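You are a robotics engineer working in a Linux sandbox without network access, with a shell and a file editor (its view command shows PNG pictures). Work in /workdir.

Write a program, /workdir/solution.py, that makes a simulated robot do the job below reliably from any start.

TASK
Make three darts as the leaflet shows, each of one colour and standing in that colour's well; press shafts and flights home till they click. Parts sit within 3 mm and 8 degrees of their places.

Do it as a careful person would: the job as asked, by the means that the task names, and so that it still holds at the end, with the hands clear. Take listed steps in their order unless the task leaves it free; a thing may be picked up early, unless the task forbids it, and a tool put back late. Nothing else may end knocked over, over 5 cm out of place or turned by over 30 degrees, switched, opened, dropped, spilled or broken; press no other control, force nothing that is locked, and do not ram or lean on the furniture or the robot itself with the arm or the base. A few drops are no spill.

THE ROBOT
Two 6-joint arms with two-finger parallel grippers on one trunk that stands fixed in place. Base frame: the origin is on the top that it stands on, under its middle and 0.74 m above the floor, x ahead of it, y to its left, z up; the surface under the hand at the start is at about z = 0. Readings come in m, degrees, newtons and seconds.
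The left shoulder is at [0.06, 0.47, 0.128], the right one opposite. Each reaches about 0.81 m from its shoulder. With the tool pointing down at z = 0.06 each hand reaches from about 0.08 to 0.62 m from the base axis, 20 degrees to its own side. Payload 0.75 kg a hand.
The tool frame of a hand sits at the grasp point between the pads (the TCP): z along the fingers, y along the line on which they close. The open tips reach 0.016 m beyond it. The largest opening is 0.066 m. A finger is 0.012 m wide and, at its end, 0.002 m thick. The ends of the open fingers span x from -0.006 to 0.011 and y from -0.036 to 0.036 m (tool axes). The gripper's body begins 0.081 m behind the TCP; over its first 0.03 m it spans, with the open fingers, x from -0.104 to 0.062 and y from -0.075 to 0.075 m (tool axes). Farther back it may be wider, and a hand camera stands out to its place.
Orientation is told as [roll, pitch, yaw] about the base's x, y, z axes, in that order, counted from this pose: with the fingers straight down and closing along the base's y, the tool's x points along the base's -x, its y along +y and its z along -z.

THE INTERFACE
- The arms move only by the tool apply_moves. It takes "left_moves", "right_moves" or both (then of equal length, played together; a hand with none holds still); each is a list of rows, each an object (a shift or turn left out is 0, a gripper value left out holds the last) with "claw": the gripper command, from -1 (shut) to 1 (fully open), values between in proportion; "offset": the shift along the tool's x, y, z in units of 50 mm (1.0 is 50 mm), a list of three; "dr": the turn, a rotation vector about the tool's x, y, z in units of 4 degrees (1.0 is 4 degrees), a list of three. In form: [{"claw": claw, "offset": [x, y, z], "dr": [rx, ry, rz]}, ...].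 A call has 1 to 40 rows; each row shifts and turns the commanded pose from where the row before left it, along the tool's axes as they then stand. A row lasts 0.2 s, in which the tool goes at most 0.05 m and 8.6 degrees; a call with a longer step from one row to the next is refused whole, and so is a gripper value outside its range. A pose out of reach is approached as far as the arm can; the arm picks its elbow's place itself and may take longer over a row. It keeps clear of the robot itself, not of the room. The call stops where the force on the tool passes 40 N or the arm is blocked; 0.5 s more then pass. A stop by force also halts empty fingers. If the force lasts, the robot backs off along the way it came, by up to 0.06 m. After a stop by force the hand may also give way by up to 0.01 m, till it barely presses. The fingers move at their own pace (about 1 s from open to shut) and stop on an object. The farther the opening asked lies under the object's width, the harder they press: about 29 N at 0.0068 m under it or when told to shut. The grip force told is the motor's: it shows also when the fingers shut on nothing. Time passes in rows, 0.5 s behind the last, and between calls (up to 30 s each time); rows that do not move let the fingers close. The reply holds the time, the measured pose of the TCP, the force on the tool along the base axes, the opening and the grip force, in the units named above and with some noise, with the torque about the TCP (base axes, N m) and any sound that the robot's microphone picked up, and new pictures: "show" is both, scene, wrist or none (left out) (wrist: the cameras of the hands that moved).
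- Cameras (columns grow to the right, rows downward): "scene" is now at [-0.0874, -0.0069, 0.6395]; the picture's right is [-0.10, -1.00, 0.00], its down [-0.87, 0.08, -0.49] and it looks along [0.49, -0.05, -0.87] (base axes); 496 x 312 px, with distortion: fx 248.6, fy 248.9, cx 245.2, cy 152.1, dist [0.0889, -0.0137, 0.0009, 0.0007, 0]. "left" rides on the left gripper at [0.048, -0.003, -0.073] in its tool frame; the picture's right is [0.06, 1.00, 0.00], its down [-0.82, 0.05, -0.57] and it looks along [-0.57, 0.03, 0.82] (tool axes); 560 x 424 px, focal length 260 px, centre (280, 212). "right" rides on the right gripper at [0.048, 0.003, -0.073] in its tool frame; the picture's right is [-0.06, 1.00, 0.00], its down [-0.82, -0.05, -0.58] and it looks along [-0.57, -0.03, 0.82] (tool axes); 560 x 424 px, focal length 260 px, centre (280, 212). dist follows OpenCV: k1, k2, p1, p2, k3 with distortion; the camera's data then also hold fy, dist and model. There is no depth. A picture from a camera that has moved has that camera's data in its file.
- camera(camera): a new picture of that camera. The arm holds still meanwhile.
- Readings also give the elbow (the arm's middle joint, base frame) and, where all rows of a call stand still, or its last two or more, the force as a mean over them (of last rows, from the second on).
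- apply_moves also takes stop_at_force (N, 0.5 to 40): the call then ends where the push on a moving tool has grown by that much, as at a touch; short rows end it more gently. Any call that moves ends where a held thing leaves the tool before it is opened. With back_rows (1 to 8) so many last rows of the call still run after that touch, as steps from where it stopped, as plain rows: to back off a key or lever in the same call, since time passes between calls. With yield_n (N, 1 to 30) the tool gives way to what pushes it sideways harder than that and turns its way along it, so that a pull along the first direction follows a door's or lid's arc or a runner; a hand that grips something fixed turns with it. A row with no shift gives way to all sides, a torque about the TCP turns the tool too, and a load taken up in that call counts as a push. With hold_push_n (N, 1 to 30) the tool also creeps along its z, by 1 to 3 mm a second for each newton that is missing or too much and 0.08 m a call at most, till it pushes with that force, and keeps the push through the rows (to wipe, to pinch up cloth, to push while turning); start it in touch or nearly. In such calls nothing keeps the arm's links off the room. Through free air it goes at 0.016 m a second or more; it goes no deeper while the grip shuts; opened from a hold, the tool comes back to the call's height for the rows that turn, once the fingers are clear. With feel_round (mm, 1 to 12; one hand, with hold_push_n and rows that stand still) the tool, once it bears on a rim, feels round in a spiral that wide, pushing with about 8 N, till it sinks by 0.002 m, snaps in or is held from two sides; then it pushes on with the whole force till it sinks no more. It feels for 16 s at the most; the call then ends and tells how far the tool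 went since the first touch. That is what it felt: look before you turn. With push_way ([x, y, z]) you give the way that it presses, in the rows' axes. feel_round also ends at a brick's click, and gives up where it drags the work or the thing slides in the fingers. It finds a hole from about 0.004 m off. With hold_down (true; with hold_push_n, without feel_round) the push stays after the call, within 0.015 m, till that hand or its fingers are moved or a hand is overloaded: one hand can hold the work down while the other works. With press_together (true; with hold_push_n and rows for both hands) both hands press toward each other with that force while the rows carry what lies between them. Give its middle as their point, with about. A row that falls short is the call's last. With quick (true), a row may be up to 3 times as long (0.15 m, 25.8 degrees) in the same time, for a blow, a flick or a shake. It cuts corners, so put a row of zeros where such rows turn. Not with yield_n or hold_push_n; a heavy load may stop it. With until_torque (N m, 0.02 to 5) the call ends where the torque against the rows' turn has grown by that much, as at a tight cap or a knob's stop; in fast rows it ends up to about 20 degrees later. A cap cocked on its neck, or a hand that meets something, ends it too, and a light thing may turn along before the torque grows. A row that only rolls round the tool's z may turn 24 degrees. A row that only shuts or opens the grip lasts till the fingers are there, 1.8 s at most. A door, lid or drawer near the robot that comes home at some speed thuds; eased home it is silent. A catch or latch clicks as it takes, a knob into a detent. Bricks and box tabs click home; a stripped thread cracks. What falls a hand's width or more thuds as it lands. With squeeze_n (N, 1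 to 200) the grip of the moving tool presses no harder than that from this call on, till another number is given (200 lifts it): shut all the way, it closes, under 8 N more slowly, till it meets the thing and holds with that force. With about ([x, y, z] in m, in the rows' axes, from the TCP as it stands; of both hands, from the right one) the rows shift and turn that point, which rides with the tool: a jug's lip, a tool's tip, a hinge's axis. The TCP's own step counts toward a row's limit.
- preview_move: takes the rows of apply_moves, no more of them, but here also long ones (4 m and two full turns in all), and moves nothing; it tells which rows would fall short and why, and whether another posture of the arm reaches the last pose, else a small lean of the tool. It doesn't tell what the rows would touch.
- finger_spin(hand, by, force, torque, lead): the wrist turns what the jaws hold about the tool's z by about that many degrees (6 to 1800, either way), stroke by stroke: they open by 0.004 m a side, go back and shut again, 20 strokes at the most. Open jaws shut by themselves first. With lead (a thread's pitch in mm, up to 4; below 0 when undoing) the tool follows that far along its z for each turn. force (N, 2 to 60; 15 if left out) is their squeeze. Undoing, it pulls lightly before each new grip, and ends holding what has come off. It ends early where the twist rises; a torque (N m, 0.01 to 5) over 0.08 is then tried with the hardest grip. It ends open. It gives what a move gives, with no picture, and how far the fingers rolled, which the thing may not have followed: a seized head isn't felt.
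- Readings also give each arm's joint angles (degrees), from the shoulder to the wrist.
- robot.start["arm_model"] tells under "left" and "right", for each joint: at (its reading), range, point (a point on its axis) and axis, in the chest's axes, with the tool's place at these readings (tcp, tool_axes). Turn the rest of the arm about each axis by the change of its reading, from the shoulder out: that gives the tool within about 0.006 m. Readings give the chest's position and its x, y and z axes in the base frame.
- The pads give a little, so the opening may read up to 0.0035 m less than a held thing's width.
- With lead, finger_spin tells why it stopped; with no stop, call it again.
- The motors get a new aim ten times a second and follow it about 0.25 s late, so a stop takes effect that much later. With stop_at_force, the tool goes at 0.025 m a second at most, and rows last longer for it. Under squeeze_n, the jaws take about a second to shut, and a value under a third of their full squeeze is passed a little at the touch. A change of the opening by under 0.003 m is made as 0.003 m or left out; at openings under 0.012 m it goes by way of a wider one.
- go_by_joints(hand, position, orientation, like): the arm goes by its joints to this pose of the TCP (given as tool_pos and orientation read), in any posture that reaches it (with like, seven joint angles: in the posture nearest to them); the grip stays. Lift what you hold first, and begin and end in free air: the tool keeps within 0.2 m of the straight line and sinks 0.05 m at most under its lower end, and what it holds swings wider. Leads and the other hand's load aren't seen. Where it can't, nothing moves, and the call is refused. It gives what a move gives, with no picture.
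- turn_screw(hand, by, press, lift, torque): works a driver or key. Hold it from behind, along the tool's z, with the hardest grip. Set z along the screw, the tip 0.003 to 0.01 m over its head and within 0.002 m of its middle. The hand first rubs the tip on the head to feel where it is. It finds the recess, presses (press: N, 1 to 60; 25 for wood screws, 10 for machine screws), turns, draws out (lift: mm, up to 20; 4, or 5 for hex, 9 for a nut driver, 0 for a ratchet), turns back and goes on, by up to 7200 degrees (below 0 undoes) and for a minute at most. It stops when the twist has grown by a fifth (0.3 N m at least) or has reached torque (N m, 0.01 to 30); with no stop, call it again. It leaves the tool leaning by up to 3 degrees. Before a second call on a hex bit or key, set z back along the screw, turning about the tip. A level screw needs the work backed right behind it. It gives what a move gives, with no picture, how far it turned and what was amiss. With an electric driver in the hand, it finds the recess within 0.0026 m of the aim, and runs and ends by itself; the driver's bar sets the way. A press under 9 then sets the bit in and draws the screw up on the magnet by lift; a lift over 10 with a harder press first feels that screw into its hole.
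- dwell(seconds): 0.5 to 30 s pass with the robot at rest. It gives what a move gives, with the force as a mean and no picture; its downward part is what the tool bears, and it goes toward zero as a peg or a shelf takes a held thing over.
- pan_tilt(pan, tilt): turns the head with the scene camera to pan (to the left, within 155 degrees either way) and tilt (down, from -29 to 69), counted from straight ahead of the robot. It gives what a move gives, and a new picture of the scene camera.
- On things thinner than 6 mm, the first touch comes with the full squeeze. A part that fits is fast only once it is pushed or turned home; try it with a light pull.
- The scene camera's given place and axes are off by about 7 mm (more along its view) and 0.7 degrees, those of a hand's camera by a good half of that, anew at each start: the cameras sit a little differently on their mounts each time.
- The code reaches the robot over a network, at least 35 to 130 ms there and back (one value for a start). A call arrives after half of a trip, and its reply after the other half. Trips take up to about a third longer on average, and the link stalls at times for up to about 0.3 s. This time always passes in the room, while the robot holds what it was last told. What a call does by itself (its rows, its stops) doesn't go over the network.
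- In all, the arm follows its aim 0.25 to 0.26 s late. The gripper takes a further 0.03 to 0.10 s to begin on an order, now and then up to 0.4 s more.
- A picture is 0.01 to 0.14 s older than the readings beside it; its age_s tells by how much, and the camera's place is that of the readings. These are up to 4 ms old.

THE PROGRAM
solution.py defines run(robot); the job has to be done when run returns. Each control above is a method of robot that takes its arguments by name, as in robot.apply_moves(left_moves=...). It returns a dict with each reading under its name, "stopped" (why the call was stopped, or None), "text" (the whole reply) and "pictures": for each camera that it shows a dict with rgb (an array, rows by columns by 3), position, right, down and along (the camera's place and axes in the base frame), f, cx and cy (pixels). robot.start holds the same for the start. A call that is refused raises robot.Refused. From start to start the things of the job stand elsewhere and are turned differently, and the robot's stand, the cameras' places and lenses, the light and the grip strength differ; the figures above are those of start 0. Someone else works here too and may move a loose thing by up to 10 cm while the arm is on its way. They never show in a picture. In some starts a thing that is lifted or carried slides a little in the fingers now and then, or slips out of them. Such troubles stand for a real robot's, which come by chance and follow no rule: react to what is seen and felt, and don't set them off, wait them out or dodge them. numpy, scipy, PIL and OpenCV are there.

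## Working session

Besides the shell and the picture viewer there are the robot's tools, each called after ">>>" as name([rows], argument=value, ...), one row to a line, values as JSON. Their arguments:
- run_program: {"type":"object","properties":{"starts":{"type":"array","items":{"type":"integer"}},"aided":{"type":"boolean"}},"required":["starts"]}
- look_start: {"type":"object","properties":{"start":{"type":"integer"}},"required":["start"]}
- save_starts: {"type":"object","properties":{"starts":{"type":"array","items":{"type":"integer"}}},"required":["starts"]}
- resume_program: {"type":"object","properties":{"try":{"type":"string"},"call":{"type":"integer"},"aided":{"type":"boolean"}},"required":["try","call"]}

Start 0 reads:
clock: 0.0
left_tool_pos: [0.3379, 0.1003, 0.2212]
left_orientation: [0.8, 0.5, -0.3]
left_contact_force: [-0.4, 0.6, -0.2]
left_ft_torque: [0.02, 0.01, 0.0]
left_opening: 0.066
left_grip_force: 0.1
left_joint angles: [53.1, 22.1, 0.0, 60.7, 0.0, 98.1, 52.7]
left_elbow: [0.1611, 0.3358, 0.3829]
right_tool_pos: [0.291, -0.2005, 0.3085]
right_orientation: [-0.4, 0.5, 0.3]
right_contact_force: [0.9, -0.4, -0.2]
right_ft_torque: [0.03, 0.01, 0.0]
right_opening: 0.066
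right_grip_force: 0.1
right_joint angles: [49.3, 1.7, 0.0, 72.4, 0.1, 106.5, 49.1]
right_elbow: [0.1051, -0.4181, 0.426]
chest position: [-0.0001, 0.0, 0.128]
chest axes: [[1.0, 0.0004, 0.0], [-0.0004, 1.0, 0.0], [0.0, 0.0, 1.0]]
head pan, tilt: [-5.5, 60.3]
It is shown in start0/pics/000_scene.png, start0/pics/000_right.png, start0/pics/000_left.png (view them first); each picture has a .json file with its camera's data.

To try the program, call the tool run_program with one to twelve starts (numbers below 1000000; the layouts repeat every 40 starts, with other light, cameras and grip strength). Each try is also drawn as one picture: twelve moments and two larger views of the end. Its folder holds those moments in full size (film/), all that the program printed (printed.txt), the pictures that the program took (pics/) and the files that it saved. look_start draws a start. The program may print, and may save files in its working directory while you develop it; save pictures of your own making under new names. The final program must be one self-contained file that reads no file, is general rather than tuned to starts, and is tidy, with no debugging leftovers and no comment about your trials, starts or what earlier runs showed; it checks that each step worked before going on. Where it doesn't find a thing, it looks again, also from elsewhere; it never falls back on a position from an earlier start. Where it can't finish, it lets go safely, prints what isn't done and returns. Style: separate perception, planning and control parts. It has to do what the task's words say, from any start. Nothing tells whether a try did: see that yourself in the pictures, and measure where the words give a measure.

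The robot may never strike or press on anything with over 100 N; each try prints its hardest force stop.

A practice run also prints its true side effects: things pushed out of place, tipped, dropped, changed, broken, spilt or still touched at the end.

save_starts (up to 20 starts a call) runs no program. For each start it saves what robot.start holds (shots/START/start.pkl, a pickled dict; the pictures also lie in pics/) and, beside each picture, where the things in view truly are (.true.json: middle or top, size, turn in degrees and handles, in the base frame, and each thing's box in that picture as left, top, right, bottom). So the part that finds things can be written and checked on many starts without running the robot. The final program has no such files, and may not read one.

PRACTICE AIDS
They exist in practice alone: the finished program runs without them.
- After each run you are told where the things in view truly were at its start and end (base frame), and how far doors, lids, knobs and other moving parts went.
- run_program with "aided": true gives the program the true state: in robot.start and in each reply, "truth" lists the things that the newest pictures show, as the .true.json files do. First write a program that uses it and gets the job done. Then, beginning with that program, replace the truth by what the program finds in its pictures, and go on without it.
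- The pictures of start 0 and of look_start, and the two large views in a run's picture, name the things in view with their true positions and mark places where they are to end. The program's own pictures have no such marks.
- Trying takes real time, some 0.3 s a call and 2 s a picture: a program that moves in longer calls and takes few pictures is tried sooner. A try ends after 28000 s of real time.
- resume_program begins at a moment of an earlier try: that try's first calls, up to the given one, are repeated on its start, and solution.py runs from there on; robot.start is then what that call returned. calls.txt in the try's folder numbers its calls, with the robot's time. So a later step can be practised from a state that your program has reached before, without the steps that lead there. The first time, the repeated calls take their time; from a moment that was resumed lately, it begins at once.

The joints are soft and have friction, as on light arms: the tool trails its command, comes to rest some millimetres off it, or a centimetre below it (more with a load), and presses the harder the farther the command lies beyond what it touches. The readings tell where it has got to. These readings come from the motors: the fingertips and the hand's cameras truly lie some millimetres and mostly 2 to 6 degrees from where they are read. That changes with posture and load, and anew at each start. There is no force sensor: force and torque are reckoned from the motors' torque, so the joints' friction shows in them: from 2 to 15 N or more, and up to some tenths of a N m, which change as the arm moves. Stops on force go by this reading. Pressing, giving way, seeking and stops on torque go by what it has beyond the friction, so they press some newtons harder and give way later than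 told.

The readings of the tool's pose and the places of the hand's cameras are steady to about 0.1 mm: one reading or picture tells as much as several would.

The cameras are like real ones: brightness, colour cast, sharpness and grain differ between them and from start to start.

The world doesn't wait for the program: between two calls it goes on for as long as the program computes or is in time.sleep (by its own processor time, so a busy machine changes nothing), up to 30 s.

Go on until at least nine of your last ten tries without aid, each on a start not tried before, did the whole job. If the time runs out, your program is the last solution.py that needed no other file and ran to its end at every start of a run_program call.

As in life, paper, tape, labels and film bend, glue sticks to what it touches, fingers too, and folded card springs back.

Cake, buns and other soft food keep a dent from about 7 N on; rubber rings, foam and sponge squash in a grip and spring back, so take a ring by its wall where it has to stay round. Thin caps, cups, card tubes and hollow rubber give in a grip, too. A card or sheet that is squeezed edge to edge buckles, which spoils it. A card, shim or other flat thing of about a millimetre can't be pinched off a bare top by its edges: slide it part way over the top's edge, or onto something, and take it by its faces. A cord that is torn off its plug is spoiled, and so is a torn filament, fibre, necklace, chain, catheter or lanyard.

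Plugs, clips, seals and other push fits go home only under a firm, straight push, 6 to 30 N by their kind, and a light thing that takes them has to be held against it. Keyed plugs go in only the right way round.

```bash
cd /workdir; ls -laR . | head -50; cat start0/pics/*.json; nproc; free -g; python3 -V; pip list 2>/dev/null
```

```text
.:
total 16
drwxr-xr-x  4 agent agent 4096 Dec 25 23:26 .
drwxr-xr-x 22 root  root  4096 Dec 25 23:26 ..
drwxr-xr-x  2 agent agent 4096 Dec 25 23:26 pics
drwxr-xr-x  3 agent agent 4096 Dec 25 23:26 start0

./pics:
total 8
drwxr-xr-x 2 agent agent 4096 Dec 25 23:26 .
drwxr-xr-x 4 agent agent 4096 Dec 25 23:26 ..

./start0:
total 12
drwxr-xr-x 3 agent agent 4096 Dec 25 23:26 .
drwxr-xr-x 4 agent agent 4096 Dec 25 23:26 ..
drwxr-xr-x 2 agent agent 4096 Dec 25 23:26 pics

./start0/pics:
total 964
drwxr-xr-x 2 agent agent   4096 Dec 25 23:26 .
drwxr-xr-x 3 agent agent   4096 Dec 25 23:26 ..
-rw-r--r-- 1 agent agent    198 Jan  1  1970 000_left.json
-rw-r--r-- 1 agent agent 378685 Jan  1  1970 000_left.png
-rw-r--r-- 1 agent agent    200 Jan  1  1970 000_right.json
-rw-r--r-- 1 agent agent 316952 Jan  1  1970 000_right.png
-rw-r--r-- 1 agent agent    277 Jan  1  1970 000_scene.json
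-rw-r--r-- 1 agent agent 262384 Jan  1  1970 000_scene.png
{"position": [0.2913, 0.0964, 0.2945], "right": [-0.0545, 0.9984, 0.0141], "down": [0.8221, 0.0369, 0.5681], "along": [0.5667, 0.0426, -0.8228], "f": 259.6, "cx": 280.0, "cy": 212.0, "age_s": 0.032}{"position": [0.2446, -0.1987, 0.3821], "right": [0.0548, 0.9985, -0.007], "down": [0.8217, -0.0411, 0.5684], "along": [0.5673, -0.0369, -0.8227], "f": 259.6, "cx": 280.0, "cy": 212.0, "age_s": 0.024}{"position": [-0.0874, -0.0069, 0.6395], "right": [-0.095, -0.9955, 0.0], "down": [-0.8651, 0.0826, -0.4947], "along": [0.4925, -0.047, -0.8691], "f": 248.6, "cx": 245.2, "cy": 152.1, "fy": 248.9, "dist": [0.0889, -0.0137, 0.0009, 0.0007, 0], "model": "radial", "age_s": 0.021}2
               total        used        free      shared  buff/cache   available
Mem:               3           0           3           0           0           3
Swap:              0           0           0
Python 3.13.15
```

View /workdir/start0/pics/000_scene.png

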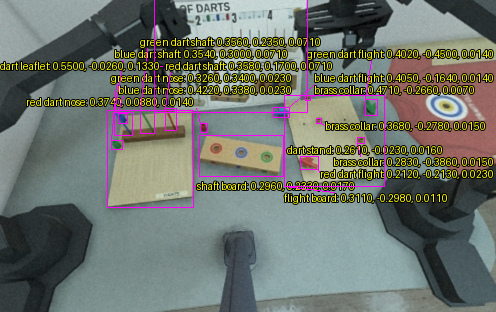

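View /workdir/start0/pics/000_left.png

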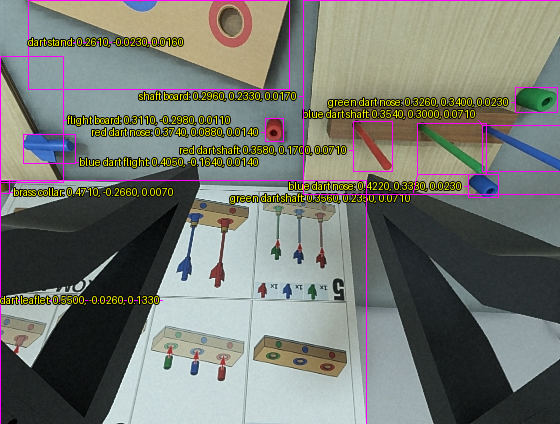

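View /workdir/start0/pics/000_right.png

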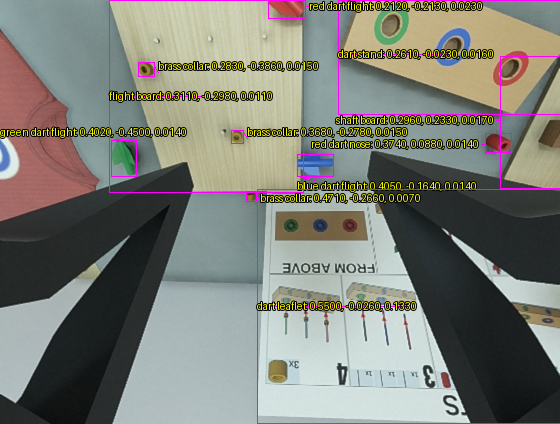

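>>> save_starts(starts=[0,1,2,3,4,5,6,7,8,9,10,11,12,13,14,15,16,17,18,19])

```text
shots/0: start.pkl, pics/000_scene.true.json, pics/000_right.true.json, pics/000_left.true.json
shots/1: start.pkl, pics/000_scene.true.json, pics/000_right.true.json, pics/000_left.true.json
shots/2: start.pkl, pics/000_scene.true.json, pics/000_right.true.json, pics/000_left.true.json
shots/3: start.pkl, pics/000_scene.true.json, pics/000_right.true.json, pics/000_left.true.json
shots/4: start.pkl, pics/000_scene.true.json, pics/000_right.true.json, pics/000_left.true.json
shots/5: start.pkl, pics/000_scene.true.json, pics/000_right.true.json, pics/000_left.true.json
shots/6: start.pkl, pics/000_scene.true.json, pics/000_right.true.json, pics/000_left.true.json
shots/7: start.pkl, pics/000_scene.true.json, pics/000_right.true.json, pics/000_left.true.json
shots/8: start.pkl, pics/000_scene.true.json, pics/000_right.true.json, pics/000_left.true.json
shots/9: start.pkl, pics/000_scene.true.json, pics/000_right.true.json, pics/000_left.true.json
shots/10: start.pkl, pics/000_scene.true.json, pics/000_right.true.json, pics/000_left.true.json
shots/11: start.pkl, pics/000_scene.true.json, pics/000_right.true.json, pics/000_left.true.json
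shots/12: start.pkl, pics/000_scene.true.json, pics/000_right.true.json, pics/000_left.true.json
shots/13: start.pkl, pics/000_scene.true.json, pics/000_right.true.json, pics/000_left.true.json
shots/14: start.pkl, pics/000_scene.true.json, pics/000_right.true.json, pics/000_left.true.json
shots/15: start.pkl, pics/000_scene.true.json, pics/000_right.true.json, pics/000_left.true.json
shots/16: start.pkl, pics/000_scene.true.json, pics/000_right.true.json, pics/000_left.true.json
shots/17: start.pkl, pics/000_scene.true.json, pics/000_right.true.json, pics/000_left.true.json
shots/18: start.pkl, pics/000_scene.true.json, pics/000_right.true.json, pics/000_left.true.json
shots/19: start.pkl, pics/000_scene.true.json, pics/000_right.true.json, pics/000_left.true.json
```

>>> look_start(start=1)

```text
clock: 0.0
left_tool_pos: [0.3093, 0.1703, 0.2481]
left_orientation: [0.7, 0.5, -0.2]
left_contact_force: [0.6, 0.1, -0.6]
left_ft_torque: [0.0, 0.03, 0.0]
left_opening: 0.0659
left_grip_force: 0.0
left_joint angles: [50.3, 6.8, 0.0, 77.7, 0.0, 96.5, 50.0]
left_elbow: [0.1198, 0.3969, 0.419]
right_tool_pos: [0.3203, -0.1485, 0.2216]
right_orientation: [-0.8, 0.5, 0.2]
right_contact_force: [0.2, -0.4, 0.4]
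right_ft_torque: [-0.01, 0.01, -0.01]
right_opening: 0.0659
right_grip_force: 0.0
right_joint angles: [51.0, 11.3, 0.0, 76.6, -0.1, 93.0, 50.8]
right_elbow: [0.1341, -0.3792, 0.411]
chest position: [0.0002, 0.0, 0.128]
chest axes: [[1.0, 0.0004, 0.0], [-0.0004, 1.0, 0.0], [0.0, 0.0, 1.0]]
head pan, tilt: [1.6, 61.7]
pictures: runs/002_start1/pics/000_scene.png, runs/002_start1/pics/000_right.png, runs/002_start1/pics/000_left.png
```

```bash
cd /workdir; ls shots/0 shots/0/pics; cat shots/0/pics/000_scene.true.json; python3 -c "
import pickle,pprint
d=pickle.load(open('shots/0/start.pkl','rb'))
for k,v in d.items():
    if k=='pictures':
        for c,p in v.items(): print(c,{a:(b if a!='rgb' else b.shape) for a,b in p.items()})
    else: print(k, repr(v))
"; python3 -c "import numpy,scipy,cv2,PIL;print(numpy.__version__,scipy.__version__,cv2.__version__,PIL.__version__)"; python3 -c "import matplotlib"; python3 -c "import torch"; python3 -c "import sklearn"; which gcc g++ cc
```

```text
shots/0:
pics
start.pkl

shots/0/pics:
000_left.json
000_left.png
000_left.true.json
000_right.json
000_right.png
000_right.true.json
000_scene.json
000_scene.png
000_scene.true.json
{"time_s": 0.0, "things": [{"name": "dart stand", "centre": [0.261, -0.023, 0.016], "size": [0.23, 0.08, 0.032], "yaw": -106.0, "tilt": 0, "foot_top_z": [0.0, 0.032], "box": [199, 135, 283, 176]}, {"name": "red dart nose", "centre": [0.374, 0.088, 0.014], "size": [0.018, 0.018, 0.028], "yaw": -58.0, "tilt": 0, "foot_top_z": [0.0, 0.028], "box": [200, 123, 207, 132]}, {"name": "brass collar", "centre": [0.368, -0.278, 0.015], "size": [0.015, 0.014, 0.011], "yaw": -52.0, "tilt": 0, "foot_top_z": [0.009, 0.02], "box": [316, 118, 321, 123]}, {"name": "blue dart nose", "centre": [0.422, 0.338, 0.023], "size": [0.018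, 0.018, 0.028], "yaw": -147.0, "tilt": 0, "foot_top_z": [0.009, 0.037], "box": [118, 113, 127, 123]}, {"name": "brass collar", "centre": [0.471, -0.266, 0.007], "size": [0.015, 0.014, 0.011], "yaw": 90.0, "tilt": 90, "foot_top_z": [-0.002, 0.016], "box": [305, 95, 310, 100]}, {"name": "green dart nose", "centre": [0.326, 0.34, 0.023], "size": [0.018, 0.018, 0.028], "yaw": 80.0, "tilt": 0, "foot_top_z": [0.009, 0.037], "box": [111, 140, 122, 149]}, {"name": "brass collar", "centre": [0.283, -0.386, 0.015], "size": [0.015, 0.014, 0.011], "yaw": -54.0, "tilt": 0, "foot_top_z": [0.009, 0.02], "box": [357, 137, 364, 143]}, {"name": "red dart shaft", "centre": [0.358, 0.17, 0.071], "size": [0.006, 0.006, 0.12], "yaw": -88.0, "tilt": 0, "foot_top_z": [0.011, 0.131], "box": [165, 108, 176, 130]}, {"name": "red dart flight", "centre": [0.212, -0.213, 0.023], "size": [0.034, 0.029, 0.052], "yaw": -39.0, "tilt": 84, "foot_top_z": [0.005, 0.04], "box": [300, 156, 318, 169]}, {"name": "blue dart shaft", "centre": [0.354, 0.3, 0.071], "size": [0.006, 0.006, 0.12], "yaw": -88.0, "tilt": 0, "foot_top_z": [0.011, 0.131], "box": [114, 112, 132, 135]}, {"name": "blue dart flight", "centre": [0.405, -0.164, 0.014], "size": [0.034, 0.029, 0.052], "yaw": -176.0, "tilt": 86, "foot_top_z": [-0.003, 0.03], "box": [273, 107, 289, 117]}, {"name": "green dart shaft", "centre": [0.356, 0.235, 0.071], "size": [0.006, 0.006, 0.12], "yaw": -88.0, "tilt": 0, "foot_top_z": [0.011, 0.131], "box": [140, 110, 154, 133]}, {"name": "green dart flight", "centre": [0.402, -0.45, 0.014], "size": [0.034, 0.029, 0.052], "yaw": 93.0, "tilt": 84, "foot_top_z": [-0.004, 0.031], "box": [365, 99, 377, 115]}, {"name": "shaft board", "centre": [0.296, 0.233, 0.017], "size": [0.22, 0.3, 0.033], "yaw": -88.0, "tilt": 0, "foot_top_z":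 [0.0, 0.033], "box": [107, 110, 193, 207]}, {"name": "dart leaflet", "centre": [0.55, -0.026, 0.133], "size": [0.42, 0.193, 0.265], "yaw": -88.0, "tilt": 0, "foot_top_z": [0.0, 0.265], "box": [154, -8, 307, 112]}, {"name": "flight board", "centre": [0.311, -0.298, 0.011], "size": [0.22, 0.3, 0.021], "yaw": -88.0, "tilt": 0, "foot_top_z": [0.0, 0.021], "box": [284, 95, 384, 186]}]}stopped None
text 'clock: 0.0\nleft_tool_pos: [0.3379, 0.1003, 0.2212]\nleft_orientation: [0.8, 0.5, -0.3]\nleft_contact_force: [-0.4, 0.6, -0.2]\nleft_ft_torque: [0.02, 0.01, 0.0]\nleft_opening: 0.066\nleft_grip_force: 0.1\nleft_joint angles: [53.1, 22.1, 0.0, 60.7, 0.0, 98.1, 52.7]\nleft_elbow: [0.1611, 0.3358, 0.3829]\nright_tool_pos: [0.291, -0.2005, 0.3085]\nright_orientation: [-0.4, 0.5, 0.3]\nright_contact_force: [0.9, -0.4, -0.2]\nright_ft_torque: [0.03, 0.01, 0.0]\nright_opening: 0.066\nright_grip_force: 0.1\nright_joint angles: [49.3, 1.7, 0.0, 72.4, 0.1, 106.5, 49.1]\nright_elbow: [0.1051, -0.4181, 0.426]\nchest position: [-0.0001, 0.0, 0.128]\nchest axes: [[1.0, 0.0004, 0.0], [-0.0004, 1.0, 0.0], [0.0, 0.0, 1.0]]\nhead pan, tilt: [-5.5, 60.3]'
clock 0.0
left_tool_pos [0.3379, 0.1003, 0.2212]
left_orientation [0.8, 0.5, -0.3]
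left_contact_force [-0.4, 0.6, -0.2]
left_ft_torque [0.02, 0.01, 0.0]
left_opening 0.066
left_grip_force 0.1
left_joint angles [53.1, 22.1, 0.0, 60.7, 0.0, 98.1, 52.7]
left_elbow [0.1611, 0.3358, 0.3829]
right_tool_pos [0.291, -0.2005, 0.3085]
right_orientation [-0.4, 0.5, 0.3]
right_contact_force [0.9, -0.4, -0.2]
right_ft_torque [0.03, 0.01, 0.0]
right_opening 0.066
right_grip_force 0.1
right_joint angles [49.3, 1.7, 0.0, 72.4, 0.1, 106.5, 49.1]
right_elbow [0.1051, -0.4181, 0.426]
chest position [-0.0001, 0.0, 0.128]
chest axes [[1.0, 0.0004, 0.0], [-0.0004, 1.0, 0.0], [0.0, 0.0, 1.0]]
head pan, tilt [-5.5, 60.3]
scene {'position': array([-0.0874, -0.0069,  0.6395]), 'right': array([-0.095 , -0.9955,  0.    ]), 'down': array([-0.8651,  0.0826, -0.4947]), 'along': array([ 0.4925, -0.047 , -0.8691]), 'f': 248.6, 'cx': 245.2, 'cy': 152.1, 'fy': 248.9, 'dist': array([ 0.0889, -0.0137,  0.0009,  0.0007,  0.    ]), 'model': 'radial', 'age_s': 0.021, 'rgb': (312, 496, 3)}
right {'position': array([ 0.2446, -0.1987,  0.3821]), 'right': array([ 0.0548,  0.9985, -0.007 ]), 'down': array([ 0.8217, -0.0411,  0.5684]), 'along': array([ 0.5673, -0.0369, -0.8227]), 'f': 259.6, 'cx': 280.0, 'cy': 212.0, 'age_s': 0.024, 'rgb': (424, 560, 3)}
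left {'position': array([0.2913, 0.0964, 0.2945]), 'right': array([-0.0545,  0.9984,  0.0141]), 'down': array([0.8221, 0.0369, 0.5681]), 'along': array([ 0.5667,  0.0426, -0.8228]), 'f': 259.6, 'cx': 280.0, 'cy': 212.0, 'age_s': 0.032, 'rgb': (424, 560, 3)}
arm_model {'left': {'at': [53.08, 22.14, 0.0, 60.69, -0.01, 98.12, 52.72], 'range': [[-175.0, 175.0], [-104.0, 70.0], [0.0, 0.0], [2.0, 178.0], [-175.0, 175.0], [-105.0, 126.0], [-175.0, 175.0]], 'point': [[0.06, 0.47, -0.048], [0.06, 0.47, 0.0], [0.06, 0.47, 0.0], [0.161, 0.3355, 0.2555], [0.2802, 0.1769, 0.2804], [0.3398, 0.0975, 0.2929], [0.3388, 0.0989, 0.1882]], 'axis': [[0.0, 0.0, -1.0], [0.7995, 0.6006, 0.0], [0.0, 0.0, 0.0], [0.7995, 0.6006, 0.0], [-0.596, 0.7933, -0.1248], [0.7995, 0.6007, 0.0002], [0.0099, -0.0134, 0.9999]], 'slides': [False, False, False, False, False, False, False], 'tcp': [0.3379, 0.1002, 0.0932], 'tool_axes': [[-0.9999, 0.0054, 0.0091], [0.0055, 0.9999, 0.0134], [-0.0091, 0.0134, -0.9999]]}, 'right': {'at': [49.32, 1.7, 0.0, 72.42, 0.15, 106.51, 49.05], 'range': [[-175.0, 175.0], [-104.0, 70.0], [0.0, 0.0], [2.0, 178.0], [-175.0, 175.0], [-105.0, 126.0], [-175.0, 175.0]], 'point': [[0.06, -0.47, -0.048], [0.06, -0.47, 0.0], [0.06, -0.47, 0.0], [0.1046, -0.4181, 0.2981], [0.23, -0.2722, 0.3529], [0.2927, -0.1993, 0.3802], [0.2917, -0.2, 0.2755]], 'axis': [[0.0, 0.0, 1.0], [-0.7584, 0.6518, 0.0], [0.0, 0.0, 0.0], [-0.7584, 0.6518, 0.0], [0.6269, 0.7294, 0.2736], [-0.7588, 0.6513, 0.0025], [-0.009, -0.0067, -0.9999]], 'slides': [False, False, False, False, False, False, False], 'tcp': [0.2909, -0.2006, 0.1805], 'tool_axes': [[-1.0, -0.0046, 0.0083], [-0.0046, 1.0, -0.0067], [-0.0082, -0.0067, -0.9999]]}}
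2.3.5 1.16.1 4.12.0 12.3.0Traceback (most recent call last):
  File "<string>", line 1, in <module>
    import matplotlib
ModuleNotFoundError: No module named 'matplotlib'
Traceback (most recent call last):
  File "<string>", line 1, in <module>
    import torch
ModuleNotFoundError: No module named 'torch'
Traceback (most recent call last):
  File "<string>", line 1, in <module>
    import sklearn
ModuleNotFoundError: No module named 'sklearn'
which: no gcc in (/usr/local/sbin:/usr/local/bin:/usr/sbin:/usr/bin:/sbin:/bin)
which: no g++ in (/usr/local/sbin:/usr/local/bin:/usr/sbin:/usr/bin:/sbin:/bin)
which: no cc in (/usr/local/sbin:/usr/local/bin:/usr/sbin:/usr/bin:/sbin:/bin)
```

View /workdir/runs/002_start1/pics/000_scene.png

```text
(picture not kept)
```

>>> save_starts(starts=[20,21,22,23,24,25,26,27,28,29,30,31,32,33,34,35,36,37,38,39])

```text
shots/20: start.pkl, pics/000_scene.true.json, pics/000_right.true.json, pics/000_left.true.json
shots/21: start.pkl, pics/000_scene.true.json, pics/000_right.true.json, pics/000_left.true.json
shots/22: start.pkl, pics/000_scene.true.json, pics/000_right.true.json, pics/000_left.true.json
shots/23: start.pkl, pics/000_scene.true.json, pics/000_right.true.json, pics/000_left.true.json
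shots/24: start.pkl, pics/000_scene.true.json, pics/000_right.true.json, pics/000_left.true.json
shots/25: start.pkl, pics/000_scene.true.json, pics/000_right.true.json, pics/000_left.true.json
shots/26: start.pkl, pics/000_scene.true.json, pics/000_right.true.json, pics/000_left.true.json
shots/27: start.pkl, pics/000_scene.true.json, pics/000_right.true.json, pics/000_left.true.json
shots/28: start.pkl, pics/000_scene.true.json, pics/000_right.true.json, pics/000_left.true.json
shots/29: start.pkl, pics/000_scene.true.json, pics/000_right.true.json, pics/000_left.true.json
shots/30: start.pkl, pics/000_scene.true.json, pics/000_right.true.json, pics/000_left.true.json
shots/31: start.pkl, pics/000_scene.true.json, pics/000_right.true.json, pics/000_left.true.json
shots/32: start.pkl, pics/000_scene.true.json, pics/000_right.true.json, pics/000_left.true.json
shots/33: start.pkl, pics/000_scene.true.json, pics/000_right.true.json, pics/000_left.true.json
shots/34: start.pkl, pics/000_scene.true.json, pics/000_right.true.json, pics/000_left.true.json
shots/35: start.pkl, pics/000_scene.true.json, pics/000_right.true.json, pics/000_left.true.json
shots/36: start.pkl, pics/000_scene.true.json, pics/000_right.true.json, pics/000_left.true.json
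shots/37: start.pkl, pics/000_scene.true.json, pics/000_right.true.json, pics/000_left.true.json
shots/38: start.pkl, pics/000_scene.true.json, pics/000_right.true.json, pics/000_left.true.json
shots/39: start.pkl, pics/000_scene.true.json, pics/000_right.true.json, pics/000_left.true.json
```

```bash
cd /workdir; mkdir -p tmp; cat > tmp/up.py <<'E'
import sys,cv2,numpy as np
# usage: up.py out scale cols file[:x0,y0,x1,y1] ...
out=sys.argv[1]; s=float(sys.argv[2]); cols=int(sys.argv[3]); ims=[]
for a in sys.argv[4:]:
    f,*c=a.split(':'); im=cv2.imread(f)
    if c:
        x0,y0,x1,y1=map(int,c[0].split(',')); im=im[y0:y1,x0:x1]
    ims.append(cv2.resize(im,None,fx=s,fy=s,interpolation=cv2.INTER_CUBIC))
H=max(i.shape[0] for i in ims); W=max(i.shape[1] for i in ims)
rows=(len(ims)+cols-1)//cols
o=np.zeros((H*rows,W*cols,3),np.uint8)
for k,i in enumerate(ims):
    o[(k//cols)*H:(k//cols)*H+i.shape[0],(k%cols)*W:(k%cols)*W+i.shape[1]]=i
cv2.imwrite(out,o)
E
python3 tmp/up.py tmp/a.png 3 1 shots/1/pics/000_scene.png
python3 - <<'E'
import json,glob
for s in range(20):
    T={}
    d=json.load(open(f'shots/{s}/pics/000_scene.true.json'))['things']
    print(s,len(d))
    print('   ',' | '.join(f"{t['name'].replace('dart ','').replace('brass ','')} {t['centre'][0]:.2f},{t['centre'][1]:.2f},{t['centre'][2]:.3f} y{t['yaw']:.0f} t{t['tilt']}" for t in sorted(d,key=lambda t:t['name'].split()[-1]) if 'dart shaft' not in t['name'] or 'red' in t['name']))
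E
```

```text
0 16
    shaft board 0.30,0.23,0.017 y-88 t0 | flight board 0.31,-0.30,0.011 y-88 t0 | collar 0.37,-0.28,0.015 y-52 t0 | collar 0.47,-0.27,0.007 y90 t90 | collar 0.28,-0.39,0.015 y-54 t0 | red flight 0.21,-0.21,0.023 y-39 t84 | blue flight 0.41,-0.16,0.014 y-176 t86 | green flight 0.40,-0.45,0.014 y93 t84 | leaflet 0.55,-0.03,0.133 y-88 t0 | red nose 0.37,0.09,0.014 y-58 t0 | blue nose 0.42,0.34,0.023 y-147 t0 | green nose 0.33,0.34,0.023 y80 t0 | red shaft 0.36,0.17,0.071 y-88 t0 | stand 0.26,-0.02,0.016 y-106 t0
1 16
    shaft board 0.32,0.24,0.017 y-90 t0 | flight board 0.32,-0.29,0.011 y-90 t0 | collar 0.17,-0.02,0.006 y-60 t0 | collar 0.37,-0.14,0.006 y67 t0 | collar 0.20,-0.14,0.006 y-59 t0 | red flight 0.46,-0.36,0.023 y-8 t84 | blue flight 0.18,-0.20,0.023 y4 t84 | green flight 0.17,-0.39,0.023 y173 t84 | leaflet 0.57,-0.03,0.133 y-90 t0 | red nose 0.16,-0.13,0.014 y-27 t0 | blue nose 0.30,0.40,0.014 y172 t0 | green nose 0.34,0.19,0.023 y-129 t0 | red shaft 0.38,0.17,0.071 y-90 t0 | stand 0.28,-0.04,0.016 y-89 t0
2 16
    flight board 0.30,-0.28,0.011 y-92 t0 | shaft board 0.32,0.25,0.017 y-92 t0 | collar 0.40,-0.26,0.015 y167 t0 | collar 0.37,-0.08,0.006 y-27 t0 | collar 0.19,-0.31,0.015 y138 t0 | red flight 0.24,-0.29,0.023 y-51 t84 | blue flight 0.42,-0.34,0.023 y-17 t84 | green flight 0.25,-0.44,0.014 y26 t84 | leaflet 0.56,-0.03,0.133 y-92 t0 | red nose 0.38,0.02,0.014 y-21 t0 | blue nose 0.49,0.28,0.009 y98 t90 | green nose 0.40,0.07,0.014 y-74 t0 | red shaft 0.38,0.18,0.071 y-92 t0 | stand 0.25,-0.02,0.016 y-83 t0
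3 13
    shaft board 0.34,0.25,0.017 y-90 t0 | flight board 0.34,-0.28,0.011 y-90 t0 | red flight 0.18,-0.34,0.012 y35 t90 | blue flight 0.35,-0.24,0.023 y47 t84 | green flight 0.41,0.03,0.014 y-71 t84 | leaflet 0.58,-0.01,0.133 y-90 t0 | red nose 0.18,0.06,0.014 y-142 t0 | blue nose 0.21,0.33,0.023 y43 t0 | green nose 0.17,0.25,0.009 y81 t90 | red shaft 0.40,0.19,0.071 y-90 t0 | stand 0.29,-0.01,0.016 y-96 t0
4 16
    flight board 0.32,-0.31,0.011 y-91 t0 | shaft board 0.33,0.22,0.017 y-91 t0 | collar 0.45,-0.29,0.015 y147 t0 | collar 0.22,-0.28,0.015 y-104 t0 | collar 0.37,-0.17,0.006 y61 t0 | red flight 0.28,-0.38,0.023 y159 t84 | blue flight 0.36,-0.07,0.014 y-39 t84 | green flight 0.23,-0.38,0.023 y-57 t84 | leaflet 0.57,-0.05,0.133 y-91 t0 | red nose 0.39,-0.00,0.014 y-37 t0 | blue nose 0.34,0.16,0.023 y-103 t0 | green nose 0.36,0.25,0.023 y134 t0 | red shaft 0.39,0.15,0.071 y-91 t0 | stand 0.24,-0.04,0.016 y-82 t0
5 16
    flight board 0.32,-0.29,0.011 y-90 t0 | shaft board 0.32,0.24,0.017 y-90 t0 | collar 0.42,-0.12,0.006 y111 t0 | collar 0.36,-0.04,0.006 y112 t0 | collar 0.31,-0.49,0.006 y81 t0 | red flight 0.34,-0.12,0.014 y80 t84 | blue flight 0.42,-0.23,0.023 y96 t84 | green flight 0.18,-0.37,0.023 y-102 t84 | leaflet 0.57,-0.03,0.133 y-90 t0 | red nose 0.17,-0.07,0.014 y16 t0 | blue nose 0.42,0.37,0.014 y82 t0 | green nose 0.33,0.18,0.023 y-70 t0 | red shaft 0.38,0.17,0.071 y-90 t0 | stand 0.26,-0.02,0.016 y-88 t0
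6 16
    shaft board 0.30,0.23,0.017 y-89 t0 | flight board 0.31,-0.30,0.011 y-89 t0 | collar 0.40,-0.17,0.006 y142 t0 | collar 0.35,-0.46,0.006 y-112 t0 | collar 0.19,-0.43,0.007 y-179 t90 | red flight 0.20,-0.36,0.023 y-73 t84 | blue flight 0.43,-0.29,0.023 y93 t84 | green flight 0.40,-0.09,0.014 y152 t84 | leaflet 0.55,-0.03,0.133 y-89 t0 | red nose 0.30,0.39,0.014 y-163 t0 | blue nose 0.48,0.21,0.009 y87 t90 | green nose 0.41,0.00,0.014 y75 t0 | red shaft 0.36,0.17,0.071 y-89 t0 | stand 0.29,-0.02,0.016 y-80 t0
7 15
    shaft board 0.32,0.26,0.017 y-91 t0 | flight board 0.31,-0.27,0.011 y-91 t0 | collar 0.41,0.10,0.006 y-40 t0 | collar 0.27,-0.40,0.007 y4 t90 | red flight 0.21,-0.28,0.023 y-28 t84 | blue flight 0.42,-0.14,0.014 y46 t84 | green flight 0.35,-0.33,0.023 y-76 t84 | leaflet 0.56,-0.01,0.133 y-91 t0 | red nose 0.21,0.29,0.023 y94 t0 | blue nose 0.38,0.36,0.023 y157 t0 | green nose 0.20,0.01,0.014 y62 t0 | red shaft 0.38,0.20,0.071 y-91 t0 | stand 0.30,-0.00,0.016 y-82 t0
8 16
    flight board 0.32,-0.29,0.011 y-90 t0 | shaft board 0.32,0.24,0.017 y-90 t0 | collar 0.34,-0.12,0.006 y119 t0 | collar 0.44,-0.09,0.006 y166 t0 | collar 0.29,-0.49,0.006 y-96 t0 | red flight 0.16,-0.22,0.014 y50 t84 | blue flight 0.36,-0.05,0.014 y88 t84 | green flight 0.34,-0.20,0.023 y139 t84 | leaflet 0.57,-0.03,0.133 y-90 t0 | red nose 0.18,-0.01,0.014 y-103 t0 | blue nose 0.22,0.34,0.023 y32 t0 | green nose 0.43,0.20,0.023 y-1 t0 | red shaft 0.38,0.17,0.071 y-90 t0 | stand 0.27,-0.03,0.016 y-90 t0
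9 16
    shaft board 0.32,0.24,0.017 y-90 t0 | flight board 0.32,-0.29,0.011 y-90 t0 | collar 0.35,-0.48,0.006 y123 t0 | collar 0.49,-0.27,0.007 y100 t90 | collar 0.34,-0.22,0.015 y101 t0 | red flight 0.31,-0.26,0.023 y-104 t84 | blue flight 0.40,-0.08,0.014 y119 t84 | green flight 0.28,-0.42,0.007 y-56 t87 | leaflet 0.57,-0.03,0.133 y-90 t0 | red nose 0.39,-0.02,0.014 y-137 t0 | blue nose 0.26,0.38,0.014 y119 t0 | green nose 0.16,-0.03,0.014 y80 t0 | red shaft 0.38,0.17,0.071 y-90 t0 | stand 0.28,-0.04,0.016 y-89 t0
10 16
    shaft board 0.32,0.24,0.017 y-90 t0 | flight board 0.32,-0.29,0.011 y-90 t0 | collar 0.42,-0.49,0.006 y-126 t0 | collar 0.46,-0.43,0.006 y-69 t0 | collar 0.39,-0.45,0.006 y163 t0 | red flight 0.37,-0.14,0.014 y147 t84 | blue flight 0.19,-0.29,0.023 y-29 t84 | green flight 0.21,-0.39,0.023 y-149 t84 | leaflet 0.57,-0.03,0.133 y-90 t0 | red nose 0.45,0.32,0.023 y153 t0 | blue nose 0.20,-0.06,0.014 y55 t0 | green nose 0.34,0.38,0.014 y179 t0 | red shaft 0.38,0.17,0.071 y-90 t0 | stand 0.28,-0.04,0.016 y-88 t0
11 15
    shaft board 0.32,0.25,0.017 y-89 t0 | flight board 0.33,-0.28,0.011 y-89 t0 | collar 0.44,-0.36,0.015 y103 t0 | collar 0.30,-0.39,0.015 y-129 t0 | red flight 0.47,-0.31,0.023 y-79 t84 | blue flight 0.16,-0.12,0.014 y15 t84 | green flight 0.18,-0.38,0.011 y-169 t91 | leaflet 0.57,-0.01,0.133 y-89 t0 | red nose 0.40,0.05,0.014 y85 t0 | blue nose 0.30,0.11,0.009 y-178 t90 | green nose 0.20,0.21,0.023 y79 t0 | red shaft 0.38,0.18,0.071 y-89 t0 | stand 0.25,-0.03,0.016 y-95 t0
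12 14
    shaft board 0.32,0.24,0.017 y-90 t0 | flight board 0.32,-0.29,0.011 y-90 t0 | collar 0.36,0.03,0.006 y115 t0 | red flight 0.24,-0.29,0.023 y49 t84 | blue flight 0.36,-0.33,0.023 y14 t84 | green flight 0.20,-0.43,0.014 y-96 t84 | leaflet 0.57,-0.03,0.133 y-90 t0 | red nose 0.33,0.44,0.014 y-145 t0 | blue nose 0.49,0.31,0.009 y-76 t90 | green nose 0.35,-0.02,0.014 y-31 t0 | red shaft 0.38,0.17,0.071 y-90 t0 | stand 0.27,-0.02,0.016 y-91 t0
13 16
    shaft board 0.33,0.23,0.017 y-91 t0 | flight board 0.33,-0.30,0.011 y-91 t0 | collar 0.36,-0.51,0.006 y-14 t0 | collar 0.20,-0.25,0.015 y-142 t0 | collar 0.19,-0.31,0.015 y-152 t0 | red flight 0.41,-0.12,0.014 y35 t84 | blue flight 0.42,-0.20,0.023 y65 t84 | green flight 0.38,-0.40,0.023 y133 t84 | leaflet 0.57,-0.04,0.133 y-91 t0 | red nose 0.40,0.13,0.023 y15 t0 | blue nose 0.37,0.34,0.023 y-161 t0 | green nose 0.38,0.02,0.014 y139 t0 | red shaft 0.39,0.17,0.071 y-91 t0 | stand 0.27,-0.02,0.016 y-88 t0
14 15
    shaft board 0.34,0.23,0.017 y-90 t0 | flight board 0.34,-0.30,0.011 y-89 t0 | collar 0.23,-0.18,0.007 y-180 t90 | collar 0.21,-0.37,0.015 y-10 t0 | red flight 0.33,-0.34,0.023 y119 t84 | blue flight 0.25,-0.43,0.014 y143 t84 | green flight 0.36,-0.20,0.023 y51 t84 | leaflet 0.58,-0.03,0.133 y-89 t0 | red nose 0.17,-0.06,0.014 y52 t0 | blue nose 0.37,0.26,0.023 y104 t0 | green nose 0.21,0.23,0.023 y-120 t0 | red shaft 0.40,0.17,0.071 y-89 t0 | stand 0.29,-0.03,0.016 y-109 t0
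15 16
    shaft board 0.31,0.23,0.017 y-91 t0 | flight board 0.30,-0.30,0.011 y-91 t0 | collar 0.39,-0.14,0.006 y-71 t0 | collar 0.39,-0.33,0.015 y9 t0 | collar 0.13,-0.10,0.006 y-51 t0 | red flight 0.22,-0.43,0.007 y69 t87 | blue flight 0.36,-0.07,0.014 y-32 t84 | green flight 0.14,-0.28,0.014 y-2 t84 | leaflet 0.55,-0.04,0.133 y-91 t0 | red nose 0.21,0.12,0.023 y105 t0 | blue nose 0.18,0.28,0.023 y90 t0 | green nose 0.13,0.05,0.014 y36 t0 | red shaft 0.37,0.16,0.071 y-91 t0 | stand 0.25,-0.02,0.016 y-83 t0
16 16
    shaft board 0.31,0.25,0.017 y-92 t0 | flight board 0.29,-0.28,0.011 y-92 t0 | collar 0.19,-0.28,0.015 y-105 t0 | collar 0.35,-0.35,0.015 y-147 t0 | collar 0.55,-0.45,0.006 y-43 t0 | red flight 0.40,-0.20,0.023 y121 t84 | blue flight 0.36,-0.12,0.014 y180 t84 | green flight 0.17,0.02,0.014 y134 t84 | leaflet 0.55,-0.02,0.133 y-92 t0 | red nose 0.32,0.31,0.023 y-130 t0 | blue nose 0.34,0.15,0.023 y-170 t0 | green nose 0.35,0.08,0.014 y178 t0 | red shaft 0.37,0.18,0.071 y-92 t0 | stand 0.27,-0.03,0.016 y-90 t0
17 16
    shaft board 0.32,0.22,0.017 y-90 t0 | flight board 0.32,-0.32,0.011 y-90 t0 | collar 0.41,-0.29,0.015 y-165 t0 | collar 0.30,-0.21,0.015 y46 t0 | collar 0.23,-0.27,0.015 y26 t0 | red flight 0.49,-0.39,0.007 y144 t87 | blue flight 0.34,-0.14,0.014 y41 t84 | green flight 0.27,-0.27,0.023 y94 t84 | leaflet 0.57,-0.05,0.133 y-90 t0 | red nose 0.39,0.11,0.023 y137 t0 | blue nose 0.15,0.23,0.009 y-90 t90 | green nose 0.23,0.30,0.023 y-117 t0 | red shaft 0.38,0.15,0.071 y-90 t0 | stand 0.24,-0.04,0.016 y-98 t0
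18 16
    flight board 0.32,-0.28,0.011 y-87 t0 | shaft board 0.29,0.25,0.017 y-87 t0 | collar 0.38,-0.25,0.015 y-103 t0 | collar 0.13,-0.18,0.006 y25 t0 | collar 0.47,-0.47,0.006 y51 t0 | red flight 0.45,-0.34,0.023 y-16 t84 | blue flight 0.35,-0.11,0.014 y53 t84 | green flight 0.37,-0.32,0.023 y-35 t84 | leaflet 0.55,-0.00,0.133 y-87 t0 | red nose 0.42,0.12,0.009 y-176 t90 | blue nose 0.18,0.00,0.014 y-153 t0 | green nose 0.35,0.07,0.014 y-23 t0 | red shaft 0.36,0.19,0.071 y-87 t0 | stand 0.27,-0.03,0.016 y-90 t0
19 16
    shaft board 0.33,0.24,0.017 y-90 t0 | flight board 0.33,-0.29,0.011 y-90 t0 | collar 0.43,-0.33,0.015 y122 t0 | collar 0.40,-0.11,0.006 y-12 t0 | collar 0.37,-0.05,0.006 y-28 t0 | red flight 0.44,-0.24,0.023 y-23 t84 | blue flight 0.23,-0.23,0.023 y-74 t84 | green flight 0.17,-0.18,0.007 y149 t87 | leaflet 0.58,-0.03,0.133 y-90 t0 | red nose 0.30,0.20,0.023 y178 t0 | blue nose 0.16,0.15,0.009 y86 t90 | green nose 0.35,0.37,0.014 y-142 t0 | red shaft 0.39,0.17,0.071 y-90 t0 | stand 0.26,-0.02,0.016 y-95 t0
```

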